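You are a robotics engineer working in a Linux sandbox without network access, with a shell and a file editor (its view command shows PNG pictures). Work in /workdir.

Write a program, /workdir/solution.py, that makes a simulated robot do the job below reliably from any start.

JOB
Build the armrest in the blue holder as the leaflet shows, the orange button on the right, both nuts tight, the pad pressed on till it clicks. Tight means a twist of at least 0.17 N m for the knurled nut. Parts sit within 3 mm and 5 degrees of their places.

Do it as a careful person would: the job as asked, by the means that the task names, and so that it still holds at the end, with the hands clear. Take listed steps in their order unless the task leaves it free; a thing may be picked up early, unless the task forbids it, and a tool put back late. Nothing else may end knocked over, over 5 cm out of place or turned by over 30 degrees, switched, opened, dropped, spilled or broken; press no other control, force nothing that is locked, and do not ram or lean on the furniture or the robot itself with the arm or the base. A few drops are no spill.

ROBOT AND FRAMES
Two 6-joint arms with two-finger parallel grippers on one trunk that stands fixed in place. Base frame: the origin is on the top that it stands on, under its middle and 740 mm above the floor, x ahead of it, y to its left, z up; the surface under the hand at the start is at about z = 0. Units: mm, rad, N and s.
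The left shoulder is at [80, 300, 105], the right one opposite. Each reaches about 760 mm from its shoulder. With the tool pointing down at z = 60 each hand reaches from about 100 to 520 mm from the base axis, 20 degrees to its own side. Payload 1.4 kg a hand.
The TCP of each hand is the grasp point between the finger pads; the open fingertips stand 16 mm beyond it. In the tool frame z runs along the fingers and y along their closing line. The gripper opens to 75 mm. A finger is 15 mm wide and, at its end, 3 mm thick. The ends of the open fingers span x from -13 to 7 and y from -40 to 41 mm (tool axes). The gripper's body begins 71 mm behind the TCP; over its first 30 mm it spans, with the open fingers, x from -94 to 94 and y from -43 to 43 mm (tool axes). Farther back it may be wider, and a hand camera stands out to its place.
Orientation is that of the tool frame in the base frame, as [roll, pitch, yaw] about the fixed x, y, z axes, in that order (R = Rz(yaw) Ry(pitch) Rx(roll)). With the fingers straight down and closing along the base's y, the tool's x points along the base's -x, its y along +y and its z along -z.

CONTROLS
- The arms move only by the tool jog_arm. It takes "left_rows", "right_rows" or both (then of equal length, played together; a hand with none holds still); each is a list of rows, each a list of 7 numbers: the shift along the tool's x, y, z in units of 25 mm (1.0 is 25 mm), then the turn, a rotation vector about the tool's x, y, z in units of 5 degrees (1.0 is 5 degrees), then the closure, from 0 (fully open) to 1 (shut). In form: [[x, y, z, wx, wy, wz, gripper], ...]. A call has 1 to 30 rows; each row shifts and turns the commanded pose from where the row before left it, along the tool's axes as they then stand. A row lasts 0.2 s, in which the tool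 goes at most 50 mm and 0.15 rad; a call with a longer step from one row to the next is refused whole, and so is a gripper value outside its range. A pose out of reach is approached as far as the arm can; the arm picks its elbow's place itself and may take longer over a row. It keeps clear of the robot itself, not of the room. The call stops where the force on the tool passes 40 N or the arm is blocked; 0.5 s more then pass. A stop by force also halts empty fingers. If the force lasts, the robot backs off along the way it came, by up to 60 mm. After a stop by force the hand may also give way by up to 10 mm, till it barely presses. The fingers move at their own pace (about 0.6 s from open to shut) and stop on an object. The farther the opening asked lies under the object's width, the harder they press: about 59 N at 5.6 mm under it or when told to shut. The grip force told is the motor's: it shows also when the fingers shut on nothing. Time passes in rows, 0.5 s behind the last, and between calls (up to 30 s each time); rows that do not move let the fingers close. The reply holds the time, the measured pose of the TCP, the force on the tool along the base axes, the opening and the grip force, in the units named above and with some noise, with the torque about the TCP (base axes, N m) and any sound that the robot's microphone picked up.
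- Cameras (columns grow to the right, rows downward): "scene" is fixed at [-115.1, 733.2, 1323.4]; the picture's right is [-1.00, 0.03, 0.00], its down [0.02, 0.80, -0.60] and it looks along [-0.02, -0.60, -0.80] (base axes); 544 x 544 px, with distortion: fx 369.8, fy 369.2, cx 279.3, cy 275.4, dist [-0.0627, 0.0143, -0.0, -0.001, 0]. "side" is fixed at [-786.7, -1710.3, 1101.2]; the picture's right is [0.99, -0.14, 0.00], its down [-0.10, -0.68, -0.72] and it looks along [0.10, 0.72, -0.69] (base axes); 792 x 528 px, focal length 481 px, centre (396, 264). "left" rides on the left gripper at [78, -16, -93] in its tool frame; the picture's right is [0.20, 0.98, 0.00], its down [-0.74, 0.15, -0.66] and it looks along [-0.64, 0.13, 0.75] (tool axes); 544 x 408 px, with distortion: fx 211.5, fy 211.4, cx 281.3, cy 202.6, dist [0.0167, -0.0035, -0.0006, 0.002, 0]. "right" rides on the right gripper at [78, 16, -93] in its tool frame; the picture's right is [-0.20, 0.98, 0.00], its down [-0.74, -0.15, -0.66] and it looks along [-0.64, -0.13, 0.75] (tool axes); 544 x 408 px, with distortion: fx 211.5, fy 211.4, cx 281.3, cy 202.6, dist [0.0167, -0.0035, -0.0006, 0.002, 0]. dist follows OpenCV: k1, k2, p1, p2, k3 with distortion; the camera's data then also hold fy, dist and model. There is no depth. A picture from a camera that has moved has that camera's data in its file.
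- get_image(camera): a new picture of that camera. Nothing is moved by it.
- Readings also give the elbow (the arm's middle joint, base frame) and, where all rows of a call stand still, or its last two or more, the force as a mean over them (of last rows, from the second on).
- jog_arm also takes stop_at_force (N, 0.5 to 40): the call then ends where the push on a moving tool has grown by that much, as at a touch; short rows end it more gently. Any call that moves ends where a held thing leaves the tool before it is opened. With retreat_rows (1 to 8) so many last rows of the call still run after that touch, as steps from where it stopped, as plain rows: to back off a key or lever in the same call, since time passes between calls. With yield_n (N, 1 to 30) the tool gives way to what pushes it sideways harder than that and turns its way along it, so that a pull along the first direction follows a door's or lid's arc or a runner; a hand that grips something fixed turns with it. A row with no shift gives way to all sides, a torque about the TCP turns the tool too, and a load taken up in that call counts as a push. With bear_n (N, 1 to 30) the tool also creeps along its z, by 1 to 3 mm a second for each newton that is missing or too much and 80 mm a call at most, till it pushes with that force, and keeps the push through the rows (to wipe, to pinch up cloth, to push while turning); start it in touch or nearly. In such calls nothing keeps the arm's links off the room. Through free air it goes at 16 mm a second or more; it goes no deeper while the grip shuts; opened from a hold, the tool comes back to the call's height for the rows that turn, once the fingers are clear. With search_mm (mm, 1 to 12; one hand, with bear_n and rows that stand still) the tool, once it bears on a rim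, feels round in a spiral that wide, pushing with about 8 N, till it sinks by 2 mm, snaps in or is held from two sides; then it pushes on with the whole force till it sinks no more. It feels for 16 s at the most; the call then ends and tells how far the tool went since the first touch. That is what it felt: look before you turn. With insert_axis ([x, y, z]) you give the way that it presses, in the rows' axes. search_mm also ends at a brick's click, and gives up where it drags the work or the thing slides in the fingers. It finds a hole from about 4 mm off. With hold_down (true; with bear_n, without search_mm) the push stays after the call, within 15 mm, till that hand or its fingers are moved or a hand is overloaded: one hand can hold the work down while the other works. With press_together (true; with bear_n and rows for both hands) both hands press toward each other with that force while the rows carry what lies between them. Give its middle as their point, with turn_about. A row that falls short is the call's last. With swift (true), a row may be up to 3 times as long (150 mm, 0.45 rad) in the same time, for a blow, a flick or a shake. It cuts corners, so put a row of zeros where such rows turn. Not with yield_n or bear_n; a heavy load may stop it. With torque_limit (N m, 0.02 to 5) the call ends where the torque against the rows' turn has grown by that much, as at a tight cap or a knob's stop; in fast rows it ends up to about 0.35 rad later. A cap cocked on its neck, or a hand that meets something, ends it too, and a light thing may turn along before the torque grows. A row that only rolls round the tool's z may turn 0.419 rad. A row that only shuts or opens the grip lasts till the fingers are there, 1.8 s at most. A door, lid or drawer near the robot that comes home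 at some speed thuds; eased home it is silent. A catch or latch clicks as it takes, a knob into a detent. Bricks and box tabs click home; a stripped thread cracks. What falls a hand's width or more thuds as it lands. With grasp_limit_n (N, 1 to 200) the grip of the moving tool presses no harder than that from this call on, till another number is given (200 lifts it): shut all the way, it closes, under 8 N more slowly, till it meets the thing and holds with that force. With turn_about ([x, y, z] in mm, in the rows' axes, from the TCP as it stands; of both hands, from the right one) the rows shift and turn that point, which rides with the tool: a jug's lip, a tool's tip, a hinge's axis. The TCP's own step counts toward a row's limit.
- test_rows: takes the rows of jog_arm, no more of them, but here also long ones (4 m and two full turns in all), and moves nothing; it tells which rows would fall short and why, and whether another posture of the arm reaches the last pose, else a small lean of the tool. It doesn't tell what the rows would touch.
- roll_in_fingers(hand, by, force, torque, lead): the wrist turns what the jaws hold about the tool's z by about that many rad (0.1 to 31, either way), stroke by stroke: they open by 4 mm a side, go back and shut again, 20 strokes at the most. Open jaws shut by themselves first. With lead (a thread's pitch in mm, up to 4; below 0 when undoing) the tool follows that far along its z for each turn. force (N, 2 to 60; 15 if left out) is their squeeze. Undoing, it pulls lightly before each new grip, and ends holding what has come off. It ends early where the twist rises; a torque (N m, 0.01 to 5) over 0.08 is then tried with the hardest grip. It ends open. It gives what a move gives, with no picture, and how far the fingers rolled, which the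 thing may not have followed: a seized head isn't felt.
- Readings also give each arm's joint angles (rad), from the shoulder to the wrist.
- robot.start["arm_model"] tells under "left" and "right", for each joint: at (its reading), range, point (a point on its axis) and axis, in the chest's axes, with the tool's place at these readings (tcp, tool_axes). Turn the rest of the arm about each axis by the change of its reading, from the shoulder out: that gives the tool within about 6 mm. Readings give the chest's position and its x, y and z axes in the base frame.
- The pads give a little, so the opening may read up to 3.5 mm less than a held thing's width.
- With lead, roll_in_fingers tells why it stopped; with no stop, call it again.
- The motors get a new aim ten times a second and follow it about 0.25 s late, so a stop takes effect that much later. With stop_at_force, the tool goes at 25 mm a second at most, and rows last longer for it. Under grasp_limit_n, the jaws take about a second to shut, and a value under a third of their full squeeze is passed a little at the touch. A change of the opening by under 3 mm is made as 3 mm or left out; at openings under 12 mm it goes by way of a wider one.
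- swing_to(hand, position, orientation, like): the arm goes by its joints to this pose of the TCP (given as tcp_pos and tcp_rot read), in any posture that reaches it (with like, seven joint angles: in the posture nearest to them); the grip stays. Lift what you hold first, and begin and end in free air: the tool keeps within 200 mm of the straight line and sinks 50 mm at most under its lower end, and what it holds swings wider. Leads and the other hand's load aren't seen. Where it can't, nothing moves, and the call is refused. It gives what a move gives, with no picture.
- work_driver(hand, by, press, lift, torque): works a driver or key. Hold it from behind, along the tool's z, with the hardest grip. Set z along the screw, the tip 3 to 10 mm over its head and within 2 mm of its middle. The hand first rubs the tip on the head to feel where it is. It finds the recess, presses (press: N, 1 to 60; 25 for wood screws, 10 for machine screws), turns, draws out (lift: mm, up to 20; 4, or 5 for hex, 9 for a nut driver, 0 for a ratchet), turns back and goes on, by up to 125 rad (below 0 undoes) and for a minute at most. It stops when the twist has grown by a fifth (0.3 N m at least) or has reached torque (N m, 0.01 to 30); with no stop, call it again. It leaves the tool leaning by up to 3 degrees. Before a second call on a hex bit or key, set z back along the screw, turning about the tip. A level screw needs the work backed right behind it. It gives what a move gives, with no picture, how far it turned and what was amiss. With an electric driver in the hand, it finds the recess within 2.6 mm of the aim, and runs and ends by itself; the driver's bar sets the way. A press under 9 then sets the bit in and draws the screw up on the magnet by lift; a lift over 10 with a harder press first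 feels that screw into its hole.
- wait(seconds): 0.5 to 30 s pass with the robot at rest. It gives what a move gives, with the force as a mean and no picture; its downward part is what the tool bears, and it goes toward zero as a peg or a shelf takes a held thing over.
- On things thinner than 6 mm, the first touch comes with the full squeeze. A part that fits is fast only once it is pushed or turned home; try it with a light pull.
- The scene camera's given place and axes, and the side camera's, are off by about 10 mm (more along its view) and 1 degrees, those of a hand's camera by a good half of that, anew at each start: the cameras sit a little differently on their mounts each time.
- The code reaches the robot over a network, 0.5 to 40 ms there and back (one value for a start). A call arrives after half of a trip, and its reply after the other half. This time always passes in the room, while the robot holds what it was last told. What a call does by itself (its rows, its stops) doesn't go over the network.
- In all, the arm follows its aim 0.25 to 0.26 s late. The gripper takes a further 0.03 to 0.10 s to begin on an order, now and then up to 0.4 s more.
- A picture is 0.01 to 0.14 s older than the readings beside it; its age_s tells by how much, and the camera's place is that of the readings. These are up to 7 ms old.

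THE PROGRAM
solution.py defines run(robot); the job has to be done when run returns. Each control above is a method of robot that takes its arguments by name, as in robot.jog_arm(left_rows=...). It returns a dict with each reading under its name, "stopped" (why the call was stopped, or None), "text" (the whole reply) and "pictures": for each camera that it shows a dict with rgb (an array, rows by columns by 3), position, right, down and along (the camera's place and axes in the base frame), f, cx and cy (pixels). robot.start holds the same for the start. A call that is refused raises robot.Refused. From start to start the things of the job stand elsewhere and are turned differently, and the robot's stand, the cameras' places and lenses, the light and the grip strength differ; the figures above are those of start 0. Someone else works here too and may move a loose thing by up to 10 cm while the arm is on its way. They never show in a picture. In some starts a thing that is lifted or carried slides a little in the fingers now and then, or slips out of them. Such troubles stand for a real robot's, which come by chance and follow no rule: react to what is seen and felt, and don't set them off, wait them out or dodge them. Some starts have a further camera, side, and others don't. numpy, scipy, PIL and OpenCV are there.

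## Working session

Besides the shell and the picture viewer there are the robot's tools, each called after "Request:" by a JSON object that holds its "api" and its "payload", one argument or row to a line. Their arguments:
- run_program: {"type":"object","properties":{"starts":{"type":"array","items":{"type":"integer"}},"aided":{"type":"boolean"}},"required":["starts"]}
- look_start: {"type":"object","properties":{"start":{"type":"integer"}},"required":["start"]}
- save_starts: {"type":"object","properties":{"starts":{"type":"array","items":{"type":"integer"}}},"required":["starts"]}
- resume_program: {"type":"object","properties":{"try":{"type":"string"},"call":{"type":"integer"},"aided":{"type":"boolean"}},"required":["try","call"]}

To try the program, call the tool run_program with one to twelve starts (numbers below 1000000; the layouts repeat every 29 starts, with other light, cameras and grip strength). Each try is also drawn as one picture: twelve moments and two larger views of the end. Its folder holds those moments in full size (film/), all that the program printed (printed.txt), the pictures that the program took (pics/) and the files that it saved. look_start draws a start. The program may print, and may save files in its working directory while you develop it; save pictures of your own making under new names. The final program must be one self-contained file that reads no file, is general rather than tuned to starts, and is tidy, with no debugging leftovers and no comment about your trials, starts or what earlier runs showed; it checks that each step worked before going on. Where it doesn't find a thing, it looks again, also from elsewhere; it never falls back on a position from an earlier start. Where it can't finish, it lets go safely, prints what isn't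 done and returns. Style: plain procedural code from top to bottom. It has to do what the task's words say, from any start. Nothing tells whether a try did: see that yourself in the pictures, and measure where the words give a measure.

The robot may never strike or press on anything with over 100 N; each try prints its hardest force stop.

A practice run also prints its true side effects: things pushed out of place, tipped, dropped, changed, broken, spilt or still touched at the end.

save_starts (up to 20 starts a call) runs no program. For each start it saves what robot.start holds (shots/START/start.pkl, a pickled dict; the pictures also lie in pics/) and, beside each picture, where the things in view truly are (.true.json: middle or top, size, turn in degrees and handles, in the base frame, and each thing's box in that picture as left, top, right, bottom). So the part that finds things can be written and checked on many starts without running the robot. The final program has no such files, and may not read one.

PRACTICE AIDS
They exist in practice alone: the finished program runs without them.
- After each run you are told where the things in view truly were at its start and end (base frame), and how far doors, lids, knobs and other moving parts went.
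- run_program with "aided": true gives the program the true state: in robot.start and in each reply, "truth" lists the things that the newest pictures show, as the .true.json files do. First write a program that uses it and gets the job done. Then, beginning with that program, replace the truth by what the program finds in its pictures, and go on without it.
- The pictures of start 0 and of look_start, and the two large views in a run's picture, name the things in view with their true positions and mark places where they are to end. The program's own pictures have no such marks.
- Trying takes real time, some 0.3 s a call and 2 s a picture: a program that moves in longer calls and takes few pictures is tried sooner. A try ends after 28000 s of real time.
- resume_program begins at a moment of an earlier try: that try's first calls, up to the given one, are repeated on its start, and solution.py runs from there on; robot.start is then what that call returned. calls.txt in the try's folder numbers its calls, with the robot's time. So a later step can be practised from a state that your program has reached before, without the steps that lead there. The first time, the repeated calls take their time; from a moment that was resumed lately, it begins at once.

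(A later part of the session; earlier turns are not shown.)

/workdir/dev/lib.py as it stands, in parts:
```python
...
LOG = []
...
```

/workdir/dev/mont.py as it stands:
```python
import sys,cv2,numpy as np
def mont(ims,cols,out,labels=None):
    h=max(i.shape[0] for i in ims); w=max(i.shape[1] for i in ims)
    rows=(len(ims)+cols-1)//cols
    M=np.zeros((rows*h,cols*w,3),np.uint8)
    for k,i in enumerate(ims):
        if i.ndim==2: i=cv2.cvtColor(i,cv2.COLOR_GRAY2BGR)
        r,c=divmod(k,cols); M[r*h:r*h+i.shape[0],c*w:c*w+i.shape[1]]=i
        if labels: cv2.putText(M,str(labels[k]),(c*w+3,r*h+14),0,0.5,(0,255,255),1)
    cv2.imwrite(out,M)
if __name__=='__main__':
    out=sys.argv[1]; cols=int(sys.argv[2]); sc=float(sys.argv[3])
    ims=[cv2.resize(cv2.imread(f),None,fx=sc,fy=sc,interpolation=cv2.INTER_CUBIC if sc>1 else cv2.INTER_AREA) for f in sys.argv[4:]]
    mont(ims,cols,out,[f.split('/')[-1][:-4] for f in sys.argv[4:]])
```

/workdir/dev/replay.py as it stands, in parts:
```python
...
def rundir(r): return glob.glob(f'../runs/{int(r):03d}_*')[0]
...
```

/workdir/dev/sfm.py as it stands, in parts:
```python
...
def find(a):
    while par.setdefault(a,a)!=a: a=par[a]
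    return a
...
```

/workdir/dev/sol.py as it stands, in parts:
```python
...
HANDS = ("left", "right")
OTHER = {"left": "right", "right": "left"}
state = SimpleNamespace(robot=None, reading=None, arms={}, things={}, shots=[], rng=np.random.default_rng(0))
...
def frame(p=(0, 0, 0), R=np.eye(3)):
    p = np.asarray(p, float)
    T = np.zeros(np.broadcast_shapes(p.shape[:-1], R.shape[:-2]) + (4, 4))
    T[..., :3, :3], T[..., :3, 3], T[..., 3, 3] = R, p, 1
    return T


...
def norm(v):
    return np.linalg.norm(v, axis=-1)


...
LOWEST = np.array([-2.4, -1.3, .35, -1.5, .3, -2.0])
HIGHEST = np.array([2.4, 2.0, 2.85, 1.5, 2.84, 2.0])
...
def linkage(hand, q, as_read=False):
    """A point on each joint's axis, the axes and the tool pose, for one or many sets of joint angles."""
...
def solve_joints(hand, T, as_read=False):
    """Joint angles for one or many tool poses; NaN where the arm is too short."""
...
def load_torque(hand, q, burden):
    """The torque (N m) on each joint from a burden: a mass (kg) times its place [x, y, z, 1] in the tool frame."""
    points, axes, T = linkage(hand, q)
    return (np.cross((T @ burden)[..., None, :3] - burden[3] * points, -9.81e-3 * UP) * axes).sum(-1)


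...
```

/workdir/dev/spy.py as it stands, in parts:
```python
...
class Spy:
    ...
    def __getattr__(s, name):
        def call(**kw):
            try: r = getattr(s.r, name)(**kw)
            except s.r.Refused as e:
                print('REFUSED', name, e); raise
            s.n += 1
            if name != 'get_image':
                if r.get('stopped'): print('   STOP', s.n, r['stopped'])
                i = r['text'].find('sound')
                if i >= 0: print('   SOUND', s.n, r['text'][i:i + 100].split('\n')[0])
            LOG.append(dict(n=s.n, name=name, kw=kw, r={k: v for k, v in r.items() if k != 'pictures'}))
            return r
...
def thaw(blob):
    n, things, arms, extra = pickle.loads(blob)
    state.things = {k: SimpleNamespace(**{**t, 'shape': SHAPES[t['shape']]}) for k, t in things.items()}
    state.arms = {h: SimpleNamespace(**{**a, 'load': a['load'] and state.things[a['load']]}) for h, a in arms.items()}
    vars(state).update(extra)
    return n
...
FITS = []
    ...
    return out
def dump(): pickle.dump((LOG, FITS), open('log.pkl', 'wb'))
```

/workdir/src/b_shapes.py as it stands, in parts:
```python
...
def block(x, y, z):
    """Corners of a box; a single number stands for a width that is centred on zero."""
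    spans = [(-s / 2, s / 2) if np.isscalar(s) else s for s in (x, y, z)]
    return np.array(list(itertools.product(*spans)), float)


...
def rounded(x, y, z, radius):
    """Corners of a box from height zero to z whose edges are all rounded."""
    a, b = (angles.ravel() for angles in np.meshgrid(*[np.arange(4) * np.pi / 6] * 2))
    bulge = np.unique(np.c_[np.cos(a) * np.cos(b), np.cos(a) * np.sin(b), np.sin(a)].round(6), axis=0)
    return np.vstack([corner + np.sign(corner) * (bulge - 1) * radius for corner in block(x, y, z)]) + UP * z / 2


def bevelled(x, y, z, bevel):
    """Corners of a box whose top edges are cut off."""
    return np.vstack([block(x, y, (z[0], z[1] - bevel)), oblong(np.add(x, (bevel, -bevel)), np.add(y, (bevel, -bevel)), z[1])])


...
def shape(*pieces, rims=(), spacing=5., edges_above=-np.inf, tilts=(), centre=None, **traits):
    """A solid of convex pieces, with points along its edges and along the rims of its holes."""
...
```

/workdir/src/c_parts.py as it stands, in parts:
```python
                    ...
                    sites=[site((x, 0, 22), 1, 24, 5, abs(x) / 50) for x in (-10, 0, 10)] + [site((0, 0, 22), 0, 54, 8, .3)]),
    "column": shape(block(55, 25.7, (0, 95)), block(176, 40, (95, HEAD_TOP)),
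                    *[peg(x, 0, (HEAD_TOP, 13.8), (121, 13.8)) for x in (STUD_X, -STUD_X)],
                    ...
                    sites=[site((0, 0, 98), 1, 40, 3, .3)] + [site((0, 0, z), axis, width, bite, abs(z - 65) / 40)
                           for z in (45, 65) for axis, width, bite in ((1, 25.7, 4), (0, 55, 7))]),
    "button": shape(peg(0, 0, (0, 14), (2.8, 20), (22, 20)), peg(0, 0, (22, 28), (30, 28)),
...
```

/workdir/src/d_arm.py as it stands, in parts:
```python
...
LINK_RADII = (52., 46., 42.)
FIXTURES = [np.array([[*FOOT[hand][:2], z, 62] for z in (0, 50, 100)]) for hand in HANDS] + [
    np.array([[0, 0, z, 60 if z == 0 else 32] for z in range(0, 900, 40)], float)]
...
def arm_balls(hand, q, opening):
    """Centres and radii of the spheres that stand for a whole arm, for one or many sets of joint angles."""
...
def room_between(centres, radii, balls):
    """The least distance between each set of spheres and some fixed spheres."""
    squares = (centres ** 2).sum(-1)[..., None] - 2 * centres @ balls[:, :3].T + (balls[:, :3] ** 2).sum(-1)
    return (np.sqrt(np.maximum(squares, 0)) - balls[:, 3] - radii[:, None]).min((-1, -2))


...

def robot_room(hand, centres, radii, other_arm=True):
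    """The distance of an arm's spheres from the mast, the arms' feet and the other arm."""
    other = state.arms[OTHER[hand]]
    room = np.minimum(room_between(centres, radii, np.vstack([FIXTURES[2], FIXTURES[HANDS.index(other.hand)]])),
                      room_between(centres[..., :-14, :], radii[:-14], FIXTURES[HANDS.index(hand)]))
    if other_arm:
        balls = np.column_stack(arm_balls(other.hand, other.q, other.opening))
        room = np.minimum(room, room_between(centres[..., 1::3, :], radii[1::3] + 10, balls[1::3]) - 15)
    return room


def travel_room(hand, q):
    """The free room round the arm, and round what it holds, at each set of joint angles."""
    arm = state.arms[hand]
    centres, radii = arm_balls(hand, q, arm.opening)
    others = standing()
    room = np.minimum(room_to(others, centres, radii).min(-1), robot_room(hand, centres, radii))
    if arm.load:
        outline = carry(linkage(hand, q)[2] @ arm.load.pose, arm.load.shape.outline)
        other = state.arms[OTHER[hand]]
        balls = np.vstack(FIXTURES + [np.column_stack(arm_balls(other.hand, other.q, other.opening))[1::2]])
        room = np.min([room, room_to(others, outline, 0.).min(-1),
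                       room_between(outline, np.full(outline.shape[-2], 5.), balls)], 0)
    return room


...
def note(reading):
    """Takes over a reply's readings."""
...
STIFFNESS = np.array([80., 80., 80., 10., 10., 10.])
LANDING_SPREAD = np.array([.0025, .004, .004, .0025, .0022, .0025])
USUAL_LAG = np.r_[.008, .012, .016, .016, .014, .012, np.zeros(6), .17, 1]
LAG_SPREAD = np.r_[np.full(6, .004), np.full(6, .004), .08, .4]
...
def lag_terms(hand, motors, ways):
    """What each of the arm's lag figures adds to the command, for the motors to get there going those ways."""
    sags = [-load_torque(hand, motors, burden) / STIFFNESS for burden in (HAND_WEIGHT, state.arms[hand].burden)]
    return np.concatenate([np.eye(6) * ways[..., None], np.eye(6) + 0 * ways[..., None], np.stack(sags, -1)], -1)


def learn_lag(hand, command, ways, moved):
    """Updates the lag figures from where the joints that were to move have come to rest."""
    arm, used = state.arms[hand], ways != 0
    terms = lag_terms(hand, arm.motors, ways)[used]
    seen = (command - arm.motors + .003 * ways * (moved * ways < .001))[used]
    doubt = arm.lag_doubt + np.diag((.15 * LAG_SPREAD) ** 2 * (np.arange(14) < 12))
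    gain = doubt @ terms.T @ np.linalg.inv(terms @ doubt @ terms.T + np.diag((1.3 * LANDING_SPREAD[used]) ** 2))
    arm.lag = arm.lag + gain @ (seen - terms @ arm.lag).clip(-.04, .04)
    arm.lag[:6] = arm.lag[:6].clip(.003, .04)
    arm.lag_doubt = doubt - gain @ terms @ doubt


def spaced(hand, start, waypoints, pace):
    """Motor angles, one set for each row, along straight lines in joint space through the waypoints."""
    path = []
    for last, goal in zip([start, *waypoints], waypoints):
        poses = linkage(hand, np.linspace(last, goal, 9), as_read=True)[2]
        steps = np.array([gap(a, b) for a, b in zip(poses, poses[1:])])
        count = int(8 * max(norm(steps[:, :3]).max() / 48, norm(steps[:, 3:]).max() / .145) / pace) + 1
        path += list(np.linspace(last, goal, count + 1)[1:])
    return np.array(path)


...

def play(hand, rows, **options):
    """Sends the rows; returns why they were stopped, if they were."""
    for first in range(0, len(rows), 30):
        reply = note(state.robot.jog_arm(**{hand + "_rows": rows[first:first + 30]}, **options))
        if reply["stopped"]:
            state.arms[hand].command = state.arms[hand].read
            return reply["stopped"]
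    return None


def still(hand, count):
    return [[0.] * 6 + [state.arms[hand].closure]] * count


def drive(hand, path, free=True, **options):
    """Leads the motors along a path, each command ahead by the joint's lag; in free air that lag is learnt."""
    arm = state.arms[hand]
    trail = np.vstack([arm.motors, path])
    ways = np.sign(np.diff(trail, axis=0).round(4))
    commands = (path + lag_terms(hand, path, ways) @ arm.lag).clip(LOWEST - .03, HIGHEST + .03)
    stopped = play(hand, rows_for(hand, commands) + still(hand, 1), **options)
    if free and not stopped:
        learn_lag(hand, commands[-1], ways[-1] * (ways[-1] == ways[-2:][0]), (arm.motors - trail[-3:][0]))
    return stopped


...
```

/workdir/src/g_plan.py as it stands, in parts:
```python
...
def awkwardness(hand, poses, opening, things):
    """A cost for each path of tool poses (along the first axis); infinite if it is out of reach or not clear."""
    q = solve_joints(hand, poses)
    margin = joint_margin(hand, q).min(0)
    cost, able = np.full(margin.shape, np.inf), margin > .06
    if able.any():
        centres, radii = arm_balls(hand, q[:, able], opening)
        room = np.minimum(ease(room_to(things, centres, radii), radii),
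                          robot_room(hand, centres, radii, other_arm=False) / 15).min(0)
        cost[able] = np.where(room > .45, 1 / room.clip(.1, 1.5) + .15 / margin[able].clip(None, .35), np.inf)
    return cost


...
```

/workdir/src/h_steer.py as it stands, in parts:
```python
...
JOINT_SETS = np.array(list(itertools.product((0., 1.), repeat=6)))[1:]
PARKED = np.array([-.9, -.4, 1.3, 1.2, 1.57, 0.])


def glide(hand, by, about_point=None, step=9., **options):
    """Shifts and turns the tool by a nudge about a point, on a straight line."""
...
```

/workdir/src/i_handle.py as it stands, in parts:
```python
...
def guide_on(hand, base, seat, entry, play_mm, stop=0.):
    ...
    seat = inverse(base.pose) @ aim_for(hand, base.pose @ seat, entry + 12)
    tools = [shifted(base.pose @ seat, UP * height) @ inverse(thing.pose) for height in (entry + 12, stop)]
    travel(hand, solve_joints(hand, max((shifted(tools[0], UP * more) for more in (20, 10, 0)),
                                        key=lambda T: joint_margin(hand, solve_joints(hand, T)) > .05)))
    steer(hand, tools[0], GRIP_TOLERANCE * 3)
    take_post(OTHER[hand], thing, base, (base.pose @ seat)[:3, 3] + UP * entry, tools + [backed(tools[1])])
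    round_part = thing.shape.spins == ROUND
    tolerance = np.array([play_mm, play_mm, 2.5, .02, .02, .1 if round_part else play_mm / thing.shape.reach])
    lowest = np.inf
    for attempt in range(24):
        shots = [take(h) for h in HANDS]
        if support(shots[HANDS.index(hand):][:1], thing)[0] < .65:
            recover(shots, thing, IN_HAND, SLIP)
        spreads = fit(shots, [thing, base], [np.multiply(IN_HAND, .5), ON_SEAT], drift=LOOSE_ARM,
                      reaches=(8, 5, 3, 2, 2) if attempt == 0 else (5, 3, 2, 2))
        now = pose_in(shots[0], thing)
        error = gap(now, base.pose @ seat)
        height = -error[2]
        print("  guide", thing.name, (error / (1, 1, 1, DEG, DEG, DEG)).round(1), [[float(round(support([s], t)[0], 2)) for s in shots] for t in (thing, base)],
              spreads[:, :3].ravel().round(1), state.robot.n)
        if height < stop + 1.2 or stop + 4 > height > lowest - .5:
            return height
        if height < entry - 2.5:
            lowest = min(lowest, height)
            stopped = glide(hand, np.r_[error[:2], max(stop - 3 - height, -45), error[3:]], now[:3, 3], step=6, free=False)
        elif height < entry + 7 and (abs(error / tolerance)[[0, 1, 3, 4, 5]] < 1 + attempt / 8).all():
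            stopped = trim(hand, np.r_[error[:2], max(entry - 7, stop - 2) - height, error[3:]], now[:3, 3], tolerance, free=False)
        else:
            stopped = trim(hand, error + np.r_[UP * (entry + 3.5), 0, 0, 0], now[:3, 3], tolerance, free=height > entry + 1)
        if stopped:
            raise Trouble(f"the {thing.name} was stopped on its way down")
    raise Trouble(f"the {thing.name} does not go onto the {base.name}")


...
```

```bash
cd /workdir/dev && cat > calls.py <<'E'
"""calls.py RUN first last: command lag and unusual text of the calls"""
exec(open('replay.py').read().split("if __name__")[0])
d=rundir(sys.argv[1]); L,F=pickle.load(open(d+'/log.pkl','rb'))
thaw(F[0]['state'])
for x in L:
    if not int(sys.argv[2])<=x['n']<=int(sys.argv[3]) or x['name']=='get_image': continue
    r=x['r']
    odd=[l for l in r['text'].split('\n') if not l.startswith(('t:','left_','right_','chest','left joints','right joints'))]
    hs=[h for h in HANDS if x['kw'].get(h+'_rows') or x['kw'].get('hand')==h] or HANDS
    for h in hs:
        T=frame(r[h+'_tcp_pos'],Rotation.from_euler('xyz',r[h+'_tcp_rot']).as_matrix())
        print(x['n'],r['t'],h[0],len(x['kw'].get(h+'_rows',[])),'m',solve_joints(h,T,True),'p',r[h+'_tcp_pos'],'F',r[h+'_ft_force'],r[h+'_ft_torque'],r[h+'_width'],r[h+'_gripper_force'],*odd)
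E
python calls.py 16 55 72; python calls.py 16 136 170; python replay.py 16 142 160 163
```

```text
55 74.9 l 23 m [-0.92 -0.42  1.3   1.21  1.57  0.01] p [212.4, 498.7, 389.8] F [1.7, 0.4, -3.0] [0.11, -0.07, -0.11] 23.8 0.1
56 79.5 r 20 m [1.42 0.85 1.02 0.46 2.02 0.43] p [208.6, 296.2, 79.0] F [-1.6, -12.0, -2.6] [0.11, 0.1, 0.06] 71.9 0.1
58 80.5 r 5 m [1.41 0.87 0.98 0.45 2.02 0.41] p [212.2, 301.5, 79.1] F [-2.5, -10.2, -0.3] [-0.01, 0.0, -0.06] 71.9 0.1 right hand out of reach, approached as far as the arm can: row 2 (row 2: the arm would meet the robot's body; short by 6.0 mm and 0.017 rad)
59 82.0 r 5 m [1.4  0.88 0.98 0.44 2.01 0.41] p [218.1, 302.4, 73.3] F [-2.2, -11.8, -1.1] [0.04, -0.07, -0.05] 71.9 0.0
60 83.3 r 4 m [1.39 0.89 0.97 0.44 2.   0.41] p [222.9, 303.0, 72.9] F [-3.1, -12.9, -2.6] [0.06, 0.02, -0.05] 71.9 0.1
61 84.7 r 4 m [1.39 0.89 0.97 0.45 2.01 0.41] p [224.6, 302.4, 72.9] F [-1.5, -11.8, -1.3] [0.11, 0.05, 0.02] 71.9 0.2
63 86.2 r 5 m [1.38 0.95 0.91 0.45 2.01 0.41] p [230.4, 311.2, 60.4] F [-3.2, -12.2, -1.8] [0.09, -0.01, -0.07] 71.9 0.1
64 87.3 r 3 m [1.38 0.95 0.9  0.45 2.   0.41] p [230.4, 311.1, 60.2] F [-2.6, -12.3, -1.1] [0.05, -0.02, -0.09] 71.9 0.0
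65 88.4 r 3 m [1.38 0.96 0.9  0.45 2.   0.4 ] p [230.5, 312.5, 60.9] F [-3.2, -14.1, -1.6] [0.1, -0.02, -0.11] 71.9 0.0
66 89.5 r 3 m [1.38 0.96 0.89 0.46 2.01 0.4 ] p [232.0, 311.7, 60.4] F [-3.0, -13.4, -1.3] [0.11, 0.05, 0.06] 71.9 0.0
67 91.0 r 1 m [1.38 0.97 0.88 0.46 2.01 0.4 ] p [232.7, 312.5, 60.7] F [-2.1, -7.2, 0.8] [0.0, 0.08, 0.02] 53.4 58.9
68 92.9 r 7 m [1.38 0.93 0.77 0.6  2.01 0.4 ] p [233.3, 306.7, 105.9] F [-3.1, -12.9, -3.8] [0.11, -0.06, -0.03] 53.4 59.1
70 97.3 r 19 m [1.26 0.13 1.23 1.41 2.42 1.15] p [258.3, -3.9, 269.5] F [0.3, 5.1, 4.8] [0.07, 0.08, 0.1] 53.4 59.1
71 98.9 r 5 m [1.26 0.14 1.37 1.3  2.43 1.14] p [262.8, 3.4, 233.7] F [-1.9, 1.8, 1.7] [0.05, 0.12, -0.02] 53.4 59.3
72 100.0 r 3 m [1.27 0.11 1.36 1.28 2.44 1.14] p [260.1, 4.1, 247.9] F [1.9, 3.9, 2.3] [-0.03, 0.12, 0.05] 53.4 59.1
136 175.3 r 5 m [ 0.74  0.02  1.22  1.18  1.   -0.62] p [280.3, -5.8, 309.7] F [5.1, 1.5, 3.1] [-0.04, 0.04, 0.04] 39.4 57.8
137 176.4 r 3 m [ 0.76  0.06  1.23  1.17  1.01 -0.62] p [283.6, 3.5, 293.3] F [1.5, -0.5, 1.7] [-0.02, 0.03, 0.09] 39.4 57.9
138 177.3 r 2 m [ 0.76  0.03  1.22  1.18  1.01 -0.62] p [277.6, -1.0, 306.9] F [4.0, -0.2, 0.6] [-0.02, 0.03, 0.04] 39.4 58.0
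139 178.4 r 3 m [ 0.76  0.06  1.23  1.17  1.01 -0.61] p [280.5, 4.3, 296.4] F [2.5, -0.2, 1.2] [-0.04, 0.09, 0.08] 39.4 58.3
140 182.4 l 17 m [ 0.4  -0.53  2.49  0.07  0.98  1.27] p [285.7, 65.8, 198.9] F [3.6, 0.3, 2.9] [0.04, 0.07, 0.06] 57.7 0.0
143 183.7 r 2 m [ 0.76  0.02  1.26  1.15  0.99 -0.6 ] p [276.1, 1.6, 301.4] F [3.5, 3.9, 4.6] [-0.1, -0.06, -0.02] 39.4 58.1
146 184.6 r 2 m [ 0.75  0.02  1.29  1.13  0.99 -0.6 ] p [279.9, 1.3, 294.4] F [0.7, 2.1, 2.2] [-0.01, 0.14, 0.02] 39.4 57.7
149 185.6 r 2 m [ 0.77 -0.01  1.35  1.09  1.02 -0.59] p [276.2, 1.1, 288.4] F [5.5, 1.5, 3.9] [0.02, 0.1, 0.09] 39.4 57.7
152 186.6 r 2 m [ 0.76  0.01  1.27  1.12  1.   -0.59] p [279.0, 3.5, 304.9] F [-3.8, -0.2, -6.4] [0.01, -0.14, -0.1] 39.4 57.5
155 187.6 r 2 m [ 0.76  0.01  1.31  1.12  1.   -0.59] p [277.2, 1.0, 292.8] F [2.4, 3.5, 2.5] [-0.02, 0.0, -0.06] 39.4 58.0
158 188.5 r 2 m [ 0.75  0.01  1.34  1.09  0.99 -0.61] p [279.7, 1.1, 285.1] F [2.9, 2.4, 5.9] [0.0, 0.13, -0.01] 39.4 57.7
161 190.9 r 9 m [ 0.76 -0.13  1.56  0.91  1.   -0.58] p [271.7, -2.6, 275.1] F [2.5, -4.5, 10.9] [-0.55, 0.28, 0.19] 39.4 58.4
164 193.3 r 9 m [ 0.76 -0.15  1.61  0.85  1.   -0.57] p [271.9, -0.7, 270.3] F [0.6, -11.2, 15.9] [-0.6, 0.53, 0.35] 39.4 57.9
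167 196.1 r 9 m [ 0.76 -0.16  1.64  0.83  1.   -0.57] p [271.2, -0.4, 270.1] F [-2.1, -12.7, 18.9] [-0.68, 0.64, 0.13] 39.4 58.2
170 198.8 r 9 m [ 0.77 -0.17  1.65  0.81  1.   -0.57] p [270.8, -0.2, 270.0] F [-1.5, -13.8, 18.8] [-0.62, 0.69, 0.18] 39.4 58.1
```

View /workdir/view/a.png

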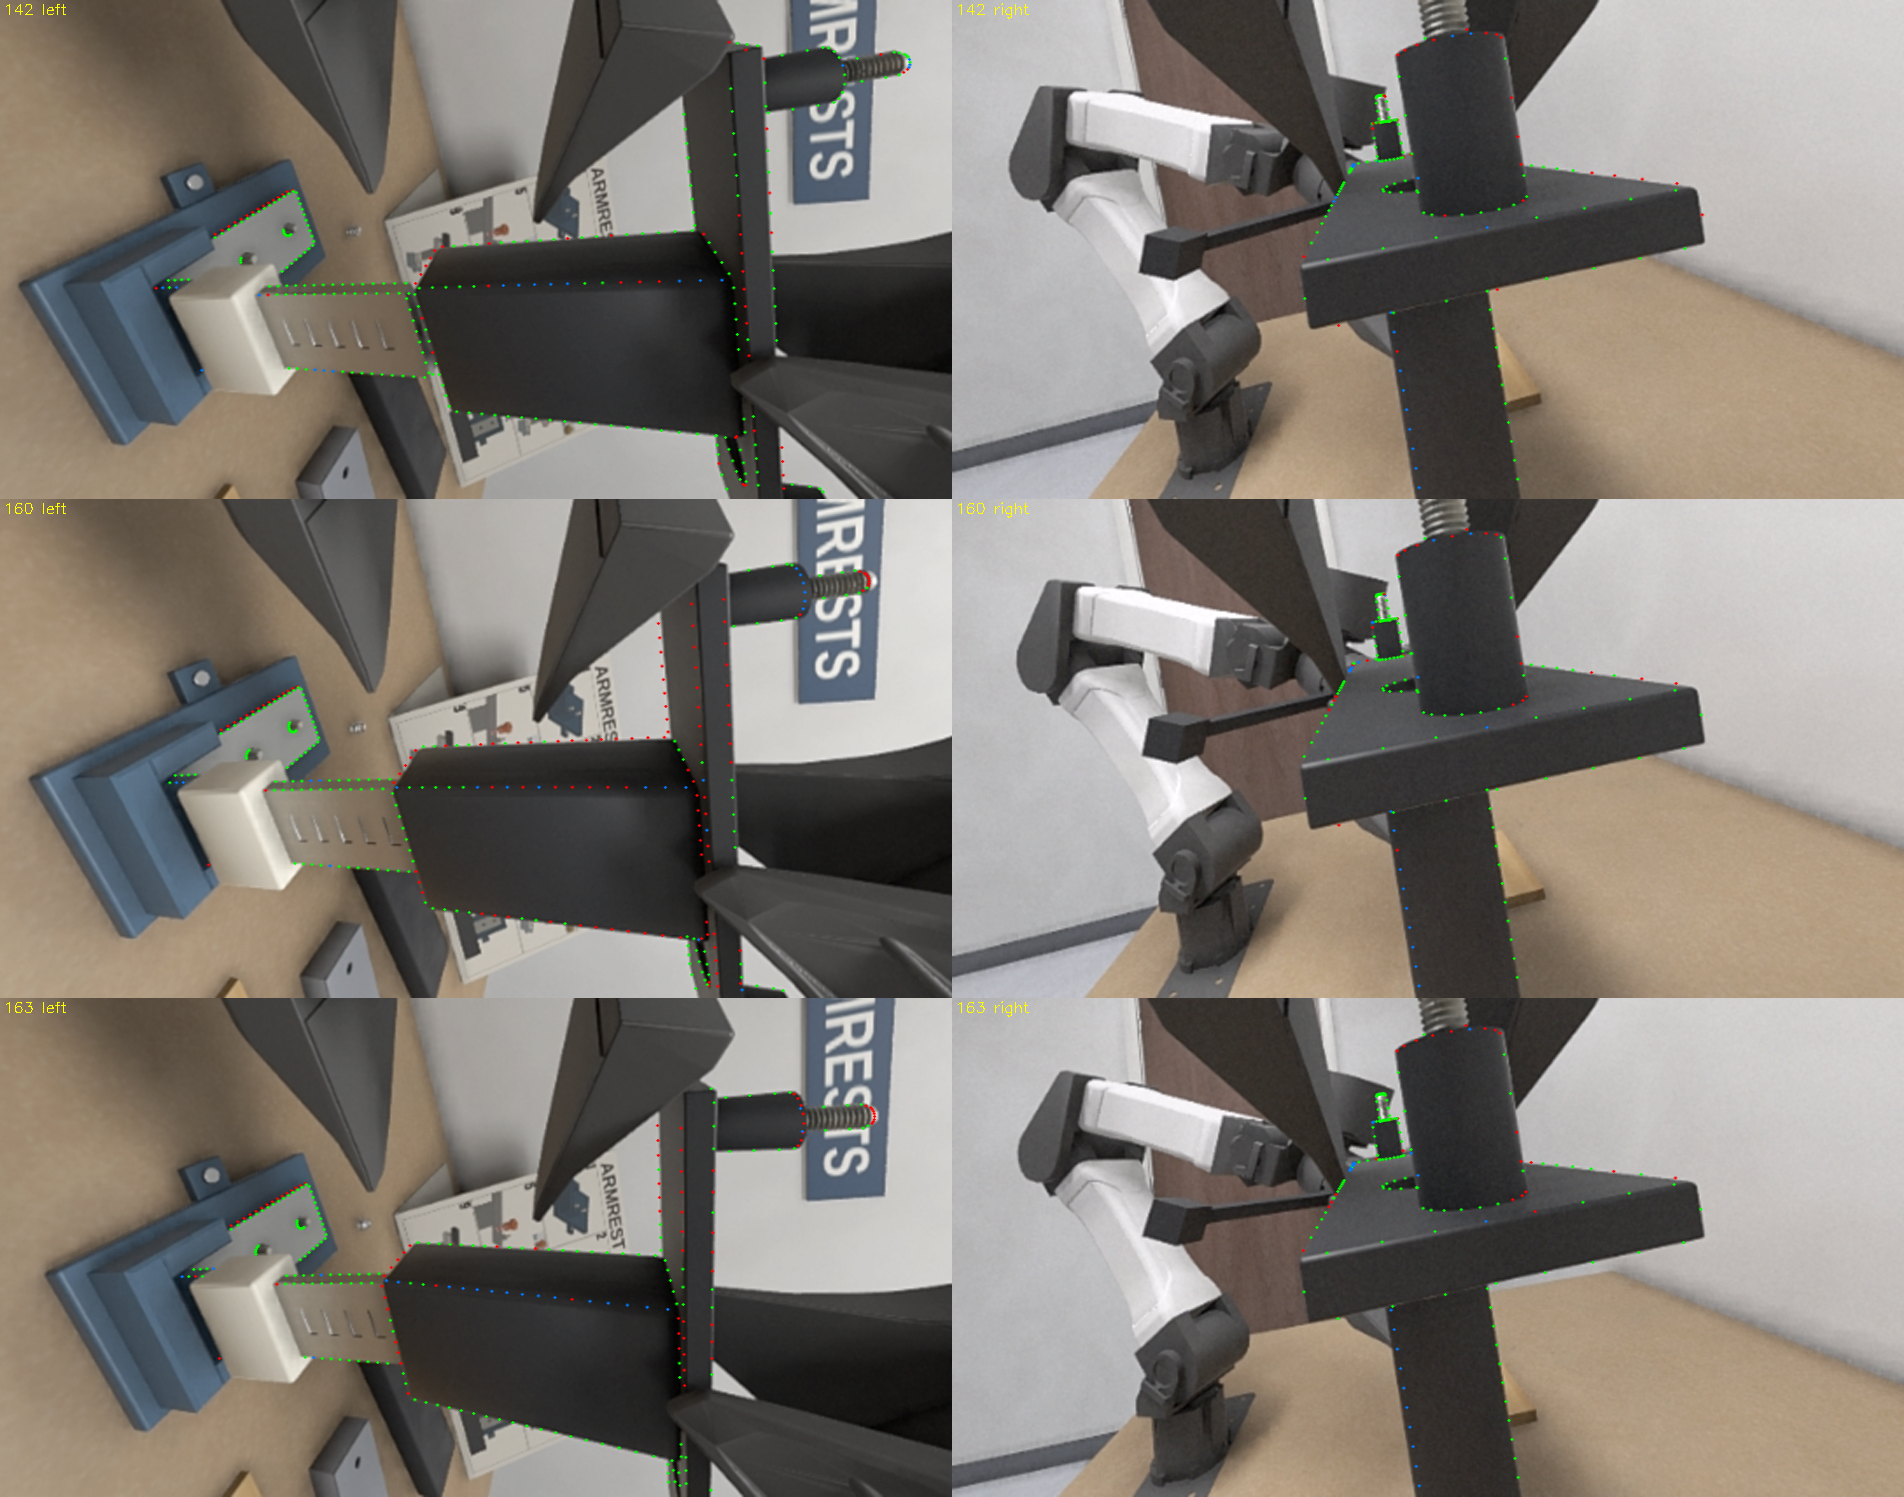

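```bash
cd /workdir && python - <<'E'
s=open('src/b_shapes.py').read()
s=s.replace('''def bevelled(''','''def tube(x, y, z, radius):
    """Corners of a box from height zero to z whose upright edges are rounded."""
    corners = rounded(x, y, z, radius)
    return np.c_[corners[:, :2], np.where(corners[:, 2] > z / 2, z, 0)][abs(abs(corners[:, 2] - z / 2) - z / 2 + radius) < .01]


def bevelled(''')
open('src/b_shapes.py','w').write(s)
s=open('src/c_parts.py').read()
s=s.replace('shape(block(55, 25.7, (0, 95)),','shape(tube(56, 26, 95, 3),').replace('(1, 25.7, 4), (0, 55, 7)','(1, 26, 4), (0, 56, 7)')
open('src/c_parts.py','w').write(s)

s=open('src/d_arm.py').read()
s=s.replace('''FIXTURES = [''','''PARKED = np.array([-.9, -.4, 1.3, 1.2, 1.57, 0.])
FIXTURES = [''')
a=s.index('def robot_room'); b=s.index('def travel_room')
s=s[:a]+'''def robot_room(hand, centres, radii, other_q=None):
    """The distance of an arm's spheres from the mast, the arms' feet and the other arm."""
    other = state.arms[OTHER[hand]]
    balls = np.column_stack(arm_balls(other.hand, other.q if other_q is None else other_q, other.opening))
    return np.min([room_between(centres, radii, FIXTURES[2]),
                   room_between(centres, radii + 25, FIXTURES[HANDS.index(other.hand)]),
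                   room_between(centres[..., :-14, :], radii[:-14], FIXTURES[HANDS.index(hand)]),
                   room_between(centres[..., 1::3, :], radii[1::3] + 25, balls[1::3])], 0)


'''+s[b:]
a=s.index('    doubt = arm.lag_doubt +'); b=s.index('def spaced')
s=s[:a]+'''    fading = .04 * (np.arange(len(arm.lag)) < 12)
    lag = arm.lag + fading * (USUAL_LAG - arm.lag)
    doubt = arm.lag_doubt + fading * (np.diag(LAG_SPREAD ** 2) - arm.lag_doubt)
    spread = terms @ doubt @ terms.T + np.diag((1.3 * LANDING_SPREAD[used]) ** 2)
    gain, most = doubt @ terms.T @ np.linalg.inv(spread), 2.5 * np.sqrt(np.diag(spread))
    arm.lag, arm.lag_doubt = lag + gain @ (seen - terms @ lag).clip(-most, most), doubt - gain @ terms @ doubt


'''+s[b:]
s=s.replace('''fading * (np.diag(LAG_SPREAD ** 2) - arm.lag_doubt)''','''np.diag(fading * LAG_SPREAD ** 2)''')
a=s.index('def play'); b=s.index('def still')
s=s[:a]+'''def command_anew(hand):
    """Sets the commanded pose afresh, to hold the arm where it is, after rows that were not carried out."""
    arm = state.arms[hand]
    motors = (arm.motors + lag_terms(hand, arm.motors, np.zeros(6)) @ arm.lag).clip(LOWEST, HIGHEST)
    for T in (linkage(hand, motors, as_read=True)[2], arm.read):
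        arm.command = T
        try:
            return note(state.robot.swing_to(hand=hand, position=list(T[:3, 3]), like=list(np.insert(motors, 2, 0)),
                                             orientation=list(Rotation.from_matrix(T[:3, :3]).as_euler("xyz"))))
        except state.robot.Refused:
            continue
    return None


def play(hand, rows, **options):
    """Sends the rows; returns why they were cut short, if they were."""
    for first in range(0, len(rows), 30):
        reply = note(state.robot.jog_arm(**{hand + "_rows": rows[first:first + 30]}, **options))
        if reply["stopped"] or "out of reach" in reply["text"]:
            command_anew(hand)
            return reply["stopped"] or "out of reach"
    return None


'''+s[b:]
s=s.replace("def drive(hand, path, free=True, **options):","def drive(hand, path, free=True, push=0., **options):")
s=s.replace('''    commands = (path + lag_terms(hand, path, ways) @ arm.lag).clip(LOWEST - .03, HIGHEST + .03)
''','''    pushing = load_torque(hand, path, np.array([0, 0, 8., 1])) / 9.81 / STIFFNESS * np.reshape(push, (-1, 1))
    commands = (path + pushing + lag_terms(hand, path, ways) @ arm.lag).clip(LOWEST - .03, HIGHEST + .03)
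''')
open('src/d_arm.py','w').write(s)
s=open('src/h_steer.py').read()
s=s.replace("PARKED = np.array([-.9, -.4, 1.3, 1.2, 1.57, 0.])\n","")
open('src/h_steer.py','w').write(s)
s=open('src/g_plan.py').read()
s=s.replace("robot_room(hand, centres, radii, other_arm=False) / 15","robot_room(hand, centres, radii, PARKED) / 20")
open('src/g_plan.py','w').write(s)

s=open('src/i_handle.py').read()
a=s.index('        if height < entry - 2.5:'); b=s.index('        elif height < entry + 7')
s=s[:a]+'''        if height < entry - 2.5:
            askew = norm(error[3:5]) > .025 and not eased
            down = 0 if askew else min(height - stop + 3, 8 + (entry - height) * .6)
            lowest, eased = min(lowest, height), askew
            stopped = glide(hand, np.r_[error[:2], -down, error[3:]], now[:3, 3], step=5, free=False)
'''+s[b:]
s=s.replace("    lowest = np.inf\n","    lowest, eased = np.inf, False\n")
open('src/i_handle.py','w').write(s)
s=open('dev/spy.py').read()
s=s.replace("                i = r['text'].find('sound')","                if 'out of reach' in r['text']: print('   SHORT', s.n, r['text'][r['text'].find('out of reach'):].split('\\n')[0])\n                i = r['text'].find('sound')")
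s=s.replace("def dump(): pickle.dump((LOG, FITS), open('log.pkl', 'wb'))",'''LAGS = []
_learn = learn_lag
def learn_lag(hand, command, ways, moved):
    a = state.arms[hand]; LAGS.append(dict(hand=hand, command=command, ways=ways, moved=moved, motors=a.motors, burden=a.burden, load=a.load and a.load.name, lag=a.lag, n=state.robot.n))
    _learn(hand, command, ways, moved)
def dump(): pickle.dump((LOG, FITS), open('log.pkl', 'wb')); pickle.dump(LAGS, open('lags.pkl', 'wb'))''')
open('dev/spy.py','w').write(s)
E
python dev/build.py lib.py spy.py x_phys.py UNTIL=6 ck=runs/016_start0/ck_bracket.pkl && python -c "import solution"
```

```text
resume call 54
```

Request:
{"api": "resume_program", "payload": {
  "try": "016_start0",
  "call": 54
}}

```text
start 0: the program ran to its end; ended at 200 s after 140 calls; force stops 0; side effects: ar column is still touched; picture: runs/017_start0/film.png
truly, at the start (base frame, mm): arm bracket middle [119.0, 5.0, 83.0], turned 143.0 degrees; guide sleeve middle [244.0, 309.0, 20.0], turned -43.0 degrees; arm column middle [459.0, 91.0, 68.0], turned 111.0 degrees; height button middle [197.0, -182.0, 19.0], turned 134.0 degrees; button spring middle [463.0, -51.0, 6.0], turned -73.0 degrees; head cover middle [330.0, -275.0, 13.0], turned -97.0 degrees; knurled nut middle [79.0, -160.0, 6.0], turned -83.0 degrees; knurled nut middle [168.0, -373.0, 6.0], turned 104.0 degrees; arm pad middle [432.0, -257.0, 16.0], turned -85.0 degrees; column stand middle [366.0, 300.0, 16.0], turned -90.0 degrees; fittings board middle [256.0, -230.0, 6.0], turned -90.0 degrees; leaflet middle [612.0, -284.0, 133.0], turned -92.0 degrees
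truly, at the end (base frame, mm): arm bracket middle [335.0, 0.0, 95.0], turned -90.0 degrees; guide sleeve middle [276.0, 0.0, 80.0], turned -91.0 degrees; arm column middle [276.0, -1.0, 180.0], turned -90.0 degrees; height button middle [197.0, -182.0, 19.0], turned 134.0 degrees; button spring middle [463.0, -51.0, 6.0], turned -73.0 degrees; head cover middle [330.0, -275.0, 13.0], turned -97.0 degrees; knurled nut middle [79.0, -160.0, 6.0], turned -83.0 degrees; knurled nut middle [168.0, -373.0, 6.0], turned 104.0 degrees; arm pad middle [432.0, -257.0, 16.0], turned -85.0 degrees; column stand middle [366.0, 300.0, 16.0], turned -90.0 degrees; fittings board middle [256.0, -230.0, 6.0], turned -90.0 degrees
, 0.0]] [0.2 0.2 0.1 1.2 1.1 0.9] 136
  guide column [ -1.8   0.3 -43.6  -0.3   0.1   0.4] [[0.75, 0.7], [0.78, 0.0]] [0.2 0.2 0.1 1.2 1.1 0.9] 139
  guide column [ -0.   -0.5 -36.1  -1.2   1.7   0.6] [[0.79, 0.71], [0.77, 0.0]] [0.3 0.2 0.2 1.2 1.1 0.9] 142
  guide column [ -2.2   1.  -33.4  -0.    0.1   0.4] [[0.78, 0.71], [0.79, 0.0]] [0.2 0.2 0.1 1.2 1.1 0.9] 145
  guide column [ -0.   -0.6 -24.3  -1.1   1.2   0.6] [[0.8, 0.67], [0.79, 0.0]] [0.3 0.2 0.1 1.3 1.1 0.9] 148
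  guide column [ -2.4   1.  -25.6  -0.4   0.3   0.6] [[0.78, 0.67], [0.8, 0.0]] [0.2 0.2 0.1 1.3 1.1 0.9] 151
  guide column [ -1.4   0.1 -24.1  -1.2   1.3   0.9] [[0.78, 0.62], [0.79, 0.0]] [0.5 0.2 0.2 1.3 1.1 0.9] 154
  guide column [ -2.5   1.4 -26.   -0.1   0.5   0.7] [[0.78, 0.63], [0.81, 0.0]] [0.5 0.2 0.2 1.3 1.1 0.9] 157
  guide column [ -0.5  -0.2 -24.2  -1.3   1.1   1.7] [[0.83, 0.65], [0.74, 0.0]] [0.7 0.2 0.2 1.3 1.2 0.9] 160
  guide column [ -0.9   0.7 -26.1  -0.2   0.3   0.3] [[0.8, 0.63], [0.78, 0.0]] [0.7 0.2 0.2 1.3 1.1 0.9] 163
  guide column [ -0.2  -0.5 -23.3  -1.1   1.2   1.3] [[0.82, 0.71], [0.73, 0.0]] [0.2 0.2 0.1 1.3 1.1 0.9] 166
  guide column [ -1.3   0.5 -24.7  -0.3   0.4  -0.1] [[0.77, 0.72], [0.82, 0.0]] [0.2 0.2 0.1 1.3 1.1 0.9] 169
  guide column [ -1.1  -0.1 -23.   -1.1   1.3   1.2] [[0.82, 0.72], [0.75, 0.0]] [0.2 0.2 0.1 1.3 1.1 0.9] 172
  guide column [ -2.    0.8 -24.2  -0.7   0.7   0.6] [[0.79, 0.73], [0.77, 0.0]] [0.2 0.2 0.1 1.3 1.1 0.9] 175
  guide column [ -0.4  -0.6 -13.9  -0.9   0.9   0.6] [[0.8, 0.74], [0.79, 0.0]] [0.2 0.2 0.1 1.3 1.2 0.9] 178
  guide column [ -1.5  -0.  -13.8  -1.2   0.4   0.8] [[0.81, 0.66], [0.76, 0.0]] [0.2 0.2 0.2 1.4 1.2 0.9] 181
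  guide column [ -0.8  -0.3 -13.5  -0.9   0.8   0.2] [[0.8, 0.71], [0.79, 0.0]] [0.3 0.2 0.2 1.4 1.2 0.9] 184
  guide column [ -0.7  -0.5 -13.   -0.8   1.    0.3] [[0.8, 0.72], [0.79, 0.0]] [0.3 0.2 0.2 1.4 1.2 0.9] 187
  guide column [ -2.1   0.4 -13.   -1.3   0.3   0.9] [[0.79, 0.71], [0.77, 0.0]] [0.3 0.2 0.2 1.4 1.2 0.9] 190
  guide column [ -3.2   0.9 -13.2  -1.4   0.3   1. ] [[0.78, 0.72], [0.77, 0.0]] [0.3 0.2 0.2 1.4 1.2 0.9] 193
Traceback (most recent call last):
  File "solution.py", line 1313, in run
    guide_on(move.hand, base, seat, entry, tol, stop)
    ~~~~~~~~^^^^^^^^^^^^^^^^^^^^^^^^^^^^^^^^^^^^^^^^^
  File "solution.py", line 1173, in guide_on
    raise Trouble(f"the {thing.name} does not go onto the {base.name}")
<run_path>.Trouble: the column does not go onto the bracket
```

```bash
cd /workdir; ls runs | tail -2; cut -c1-200 runs/017*/printed.txt
```

```text
016_start0
017_start0
move sleeve left 4.6 54 None [-0.67  0.   -0.74]
  pick sleeve [  0.77 369.45] [252.71 304.54  -0.01]
  pick sleeve [  0.73 410.41] [251.9  305.43  -0.01]
  width 53.4 [ 0.47 -1.29  1.45 -0.01 -0.    0.  ]
  in hand 0.8568265540035491 [ 0.92 -0.12 -2.44  0.66  2.51  0.05] [0.13 1.05]
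== checkpoint sleeve_held call 63 t 85.2 cpu 1
  guide sleeve [   0.    -0.1 -126.6   -0.9    1.     0. ] [[0.82, 0.91], [0.83, 0.88]] [0.3 0.2 0.4 1.1 1.  0.7] 69
  guide sleeve [   0.8   -0.8 -121.7   -0.8    1.1   -0.4] [[0.83, 0.9], [0.88, 0.89]] [0.4 0.2 0.4 1.1 1.  0.7] 72
  guide sleeve [  -0.1    0.4 -108.4   -0.5   -0.1   -0.4] [[0.88, 0.87], [0.88, 0.88]] [0.3 0.2 0.4 1.1 1.  0.8] 75
  guide sleeve [ -0.1   0.3 -92.5  -0.7  -0.4  -0.1] [[0.86, 0.89], [0.88, 0.87]] [0.3 0.3 0.4 1.1 1.  0.7] 78
  guide sleeve [ -0.5  -0.3 -66.1  -0.9   0.3   0.1] [[0.87, 0.85], [0.89, 0.85]] [0.4 0.3 0.5 1.  1.  0.7] 81
  guide sleeve [ -0.4   0.2 -28.4  -0.1   0.5  -0.3] [[0.82, 0.78], [0.88, 0.81]] [0.4 0.2 0.5 1.  1.  0.7] 84
  seated sleeve [-0.15 -0.09 -0.12  0.    0.   -0.01] [  0.85 463.35] [  5.9   12.64  20.13  21.08  17.09  12.11  -1.35   1.86  -0.61   5.17  -2.04   1.42 123.19 997.95]
== checkpoint sleeve call 89 t 105.9 cpu 1
move column left 3.5 40 [322.15 127.6    0.  ] [-0.74  0.   -0.67]
  pick column [  0.62 649.3 ] [458.52  81.99   0.36]
  pick column [  0.72 720.88] [459.51  81.58   0.34]
  width 39.7 [ 0.32  0.31 -0.22 -0.02  0.01 -0.01]
  in hand 0.753182904217073 [-1.54 -1.74  3.11  0.93 -0.94 -0.66] [0.11 1.57]
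  on table [-0.95  1.95 -0.22  0.01  0.   -0.  ]
move column right 3.5 40 None [-0.74  0.   -0.67]
  pick column [  0.81 662.8 ] [323.83 124.89  -0.18]
  pick column [  0.77 639.43] [324.21 124.66  -0.2 ]
  width 39.7 [ 0.07  0.25 -0.37 -0.01 -0.   -0.01]
  in hand 0.7056789402933128 [ 1.06 -1.15 -0.79  0.51  0.42  0.06] [0.1  1.06]
== checkpoint column_held call 119 t 151.7 cpu 3
  guide column [ -0.3  -0.7 -88.3   0.4   0.1  -0.1] [[0.76, 0.7], [0.85, 0.0]] [0.2 0.3 0.1 1.2 1.1 0.7] 124
  guide column [ -1.4  -0.7 -80.8  -0.2  -0.5   0.6] [[0.74, 0.72], [0.84, 0.0]] [0.2 0.3 0.2 1.2 1.1 0.7] 127
  guide column [ -0.2  -1.1 -80.8  -0.4  -0.5  -0.2] [[0.73, 0.71], [0.83, 0.0]] [0.2 0.2 0.2 1.2 1.1 0.7] 130
  guide column [ -1.1  -0.1 -71.6  -0.5  -0.2   0.2] [[0.74, 0.72], [0.83, 0.0]] [0.2 0.2 0.1 1.2 1.1 0.9] 133
  guide column [ -1.2   0.6 -60.1  -0.2  -0.1   0.2] [[0.76, 0.71], [0.8, 0.0]] [0.2 0.2 0.1 1.2 1.1 0.9] 136
  guide column [ -1.8   0.3 -43.6  -0.3   0.1   0.4] [[0.75, 0.7], [0.78, 0.0]] [0.2 0.2 0.1 1.2 1.1 0.9] 139
  guide column [ -0.   -0.5 -36.1  -1.2   1.7   0.6] [[0.79, 0.71], [0.77, 0.0]] [0.3 0.2 0.2 1.2 1.1 0.9] 142
  guide column [ -2.2   1.  -33.4  -0.    0.1   0.4] [[0.78, 0.71], [0.79, 0.0]] [0.2 0.2 0.1 1.2 1.1 0.9] 145
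  guide column [ -0.   -0.6 -24.3  -1.1   1.2   0.6] [[0.8, 0.67], [0.79, 0.0]] [0.3 0.2 0.1 1.3 1.1 0.9] 148
  guide column [ -2.4   1.  -25.6  -0.4   0.3   0.6] [[0.78, 0.67], [0.8, 0.0]] [0.2 0.2 0.1 1.3 1.1 0.9] 151
  guide column [ -1.4   0.1 -24.1  -1.2   1.3   0.9] [[0.78, 0.62], [0.79, 0.0]] [0.5 0.2 0.2 1.3 1.1 0.9] 154
  guide column [ -2.5   1.4 -26.   -0.1   0.5   0.7] [[0.78, 0.63], [0.81, 0.0]] [0.5 0.2 0.2 1.3 1.1 0.9] 157
  guide column [ -0.5  -0.2 -24.2  -1.3   1.1   1.7] [[0.83, 0.65], [0.74, 0.0]] [0.7 0.2 0.2 1.3 1.2 0.9] 160
  guide column [ -0.9   0.7 -26.1  -0.2   0.3   0.3] [[0.8, 0.63], [0.78, 0.0]] [0.7 0.2 0.2 1.3 1.1 0.9] 163
  guide column [ -0.2  -0.5 -23.3  -1.1   1.2   1.3] [[0.82, 0.71], [0.73, 0.0]] [0.2 0.2 0.1 1.3 1.1 0.9] 166
  guide column [ -1.3   0.5 -24.7  -0.3   0.4  -0.1] [[0.77, 0.72], [0.82, 0.0]] [0.2 0.2 0.1 1.3 1.1 0.9] 169
  guide column [ -1.1  -0.1 -23.   -1.1   1.3   1.2] [[0.82, 0.72], [0.75, 0.0]] [0.2 0.2 0.1 1.3 1.1 0.9] 172
  guide column [ -2.    0.8 -24.2  -0.7   0.7   0.6] [[0.79, 0.73], [0.77, 0.0]] [0.2 0.2 0.1 1.3 1.1 0.9] 175
  guide column [ -0.4  -0.6 -13.9  -0.9   0.9   0.6] [[0.8, 0.74], [0.79, 0.0]] [0.2 0.2 0.1 1.3 1.2 0.9] 178
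  guide column [ -1.5  -0.  -13.8  -1.2   0.4   0.8] [[0.81, 0.66], [0.76, 0.0]] [0.2 0.2 0.2 1.4 1.2 0.9] 181
  guide column [ -0.8  -0.3 -13.5  -0.9   0.8   0.2] [[0.8, 0.71], [0.79, 0.0]] [0.3 0.2 0.2 1.4 1.2 0.9] 184
  guide column [ -0.7  -0.5 -13.   -0.8   1.    0.3] [[0.8, 0.72], [0.79, 0.0]] [0.3 0.2 0.2 1.4 1.2 0.9] 187
  guide column [ -2.1   0.4 -13.   -1.3   0.3   0.9] [[0.79, 0.71], [0.77, 0.0]] [0.3 0.2 0.2 1.4 1.2 0.9] 190
  guide column [ -3.2   0.9 -13.2  -1.4   0.3   1. ] [[0.78, 0.72], [0.77, 0.0]] [0.3 0.2 0.2 1.4 1.2 0.9] 193
Traceback (most recent call last):
  File "solution.py", line 1313, in run
    guide_on(move.hand, base, seat, entry, tol, stop)
    ~~~~~~~~^^^^^^^^^^^^^^^^^^^^^^^^^^^^^^^^^^^^^^^^^
  File "solution.py", line 1173, in guide_on
    raise Trouble(f"the {thing.name} does not go onto the {base.name}")
<run_path>.Trouble: the column does not go onto the bracket
```

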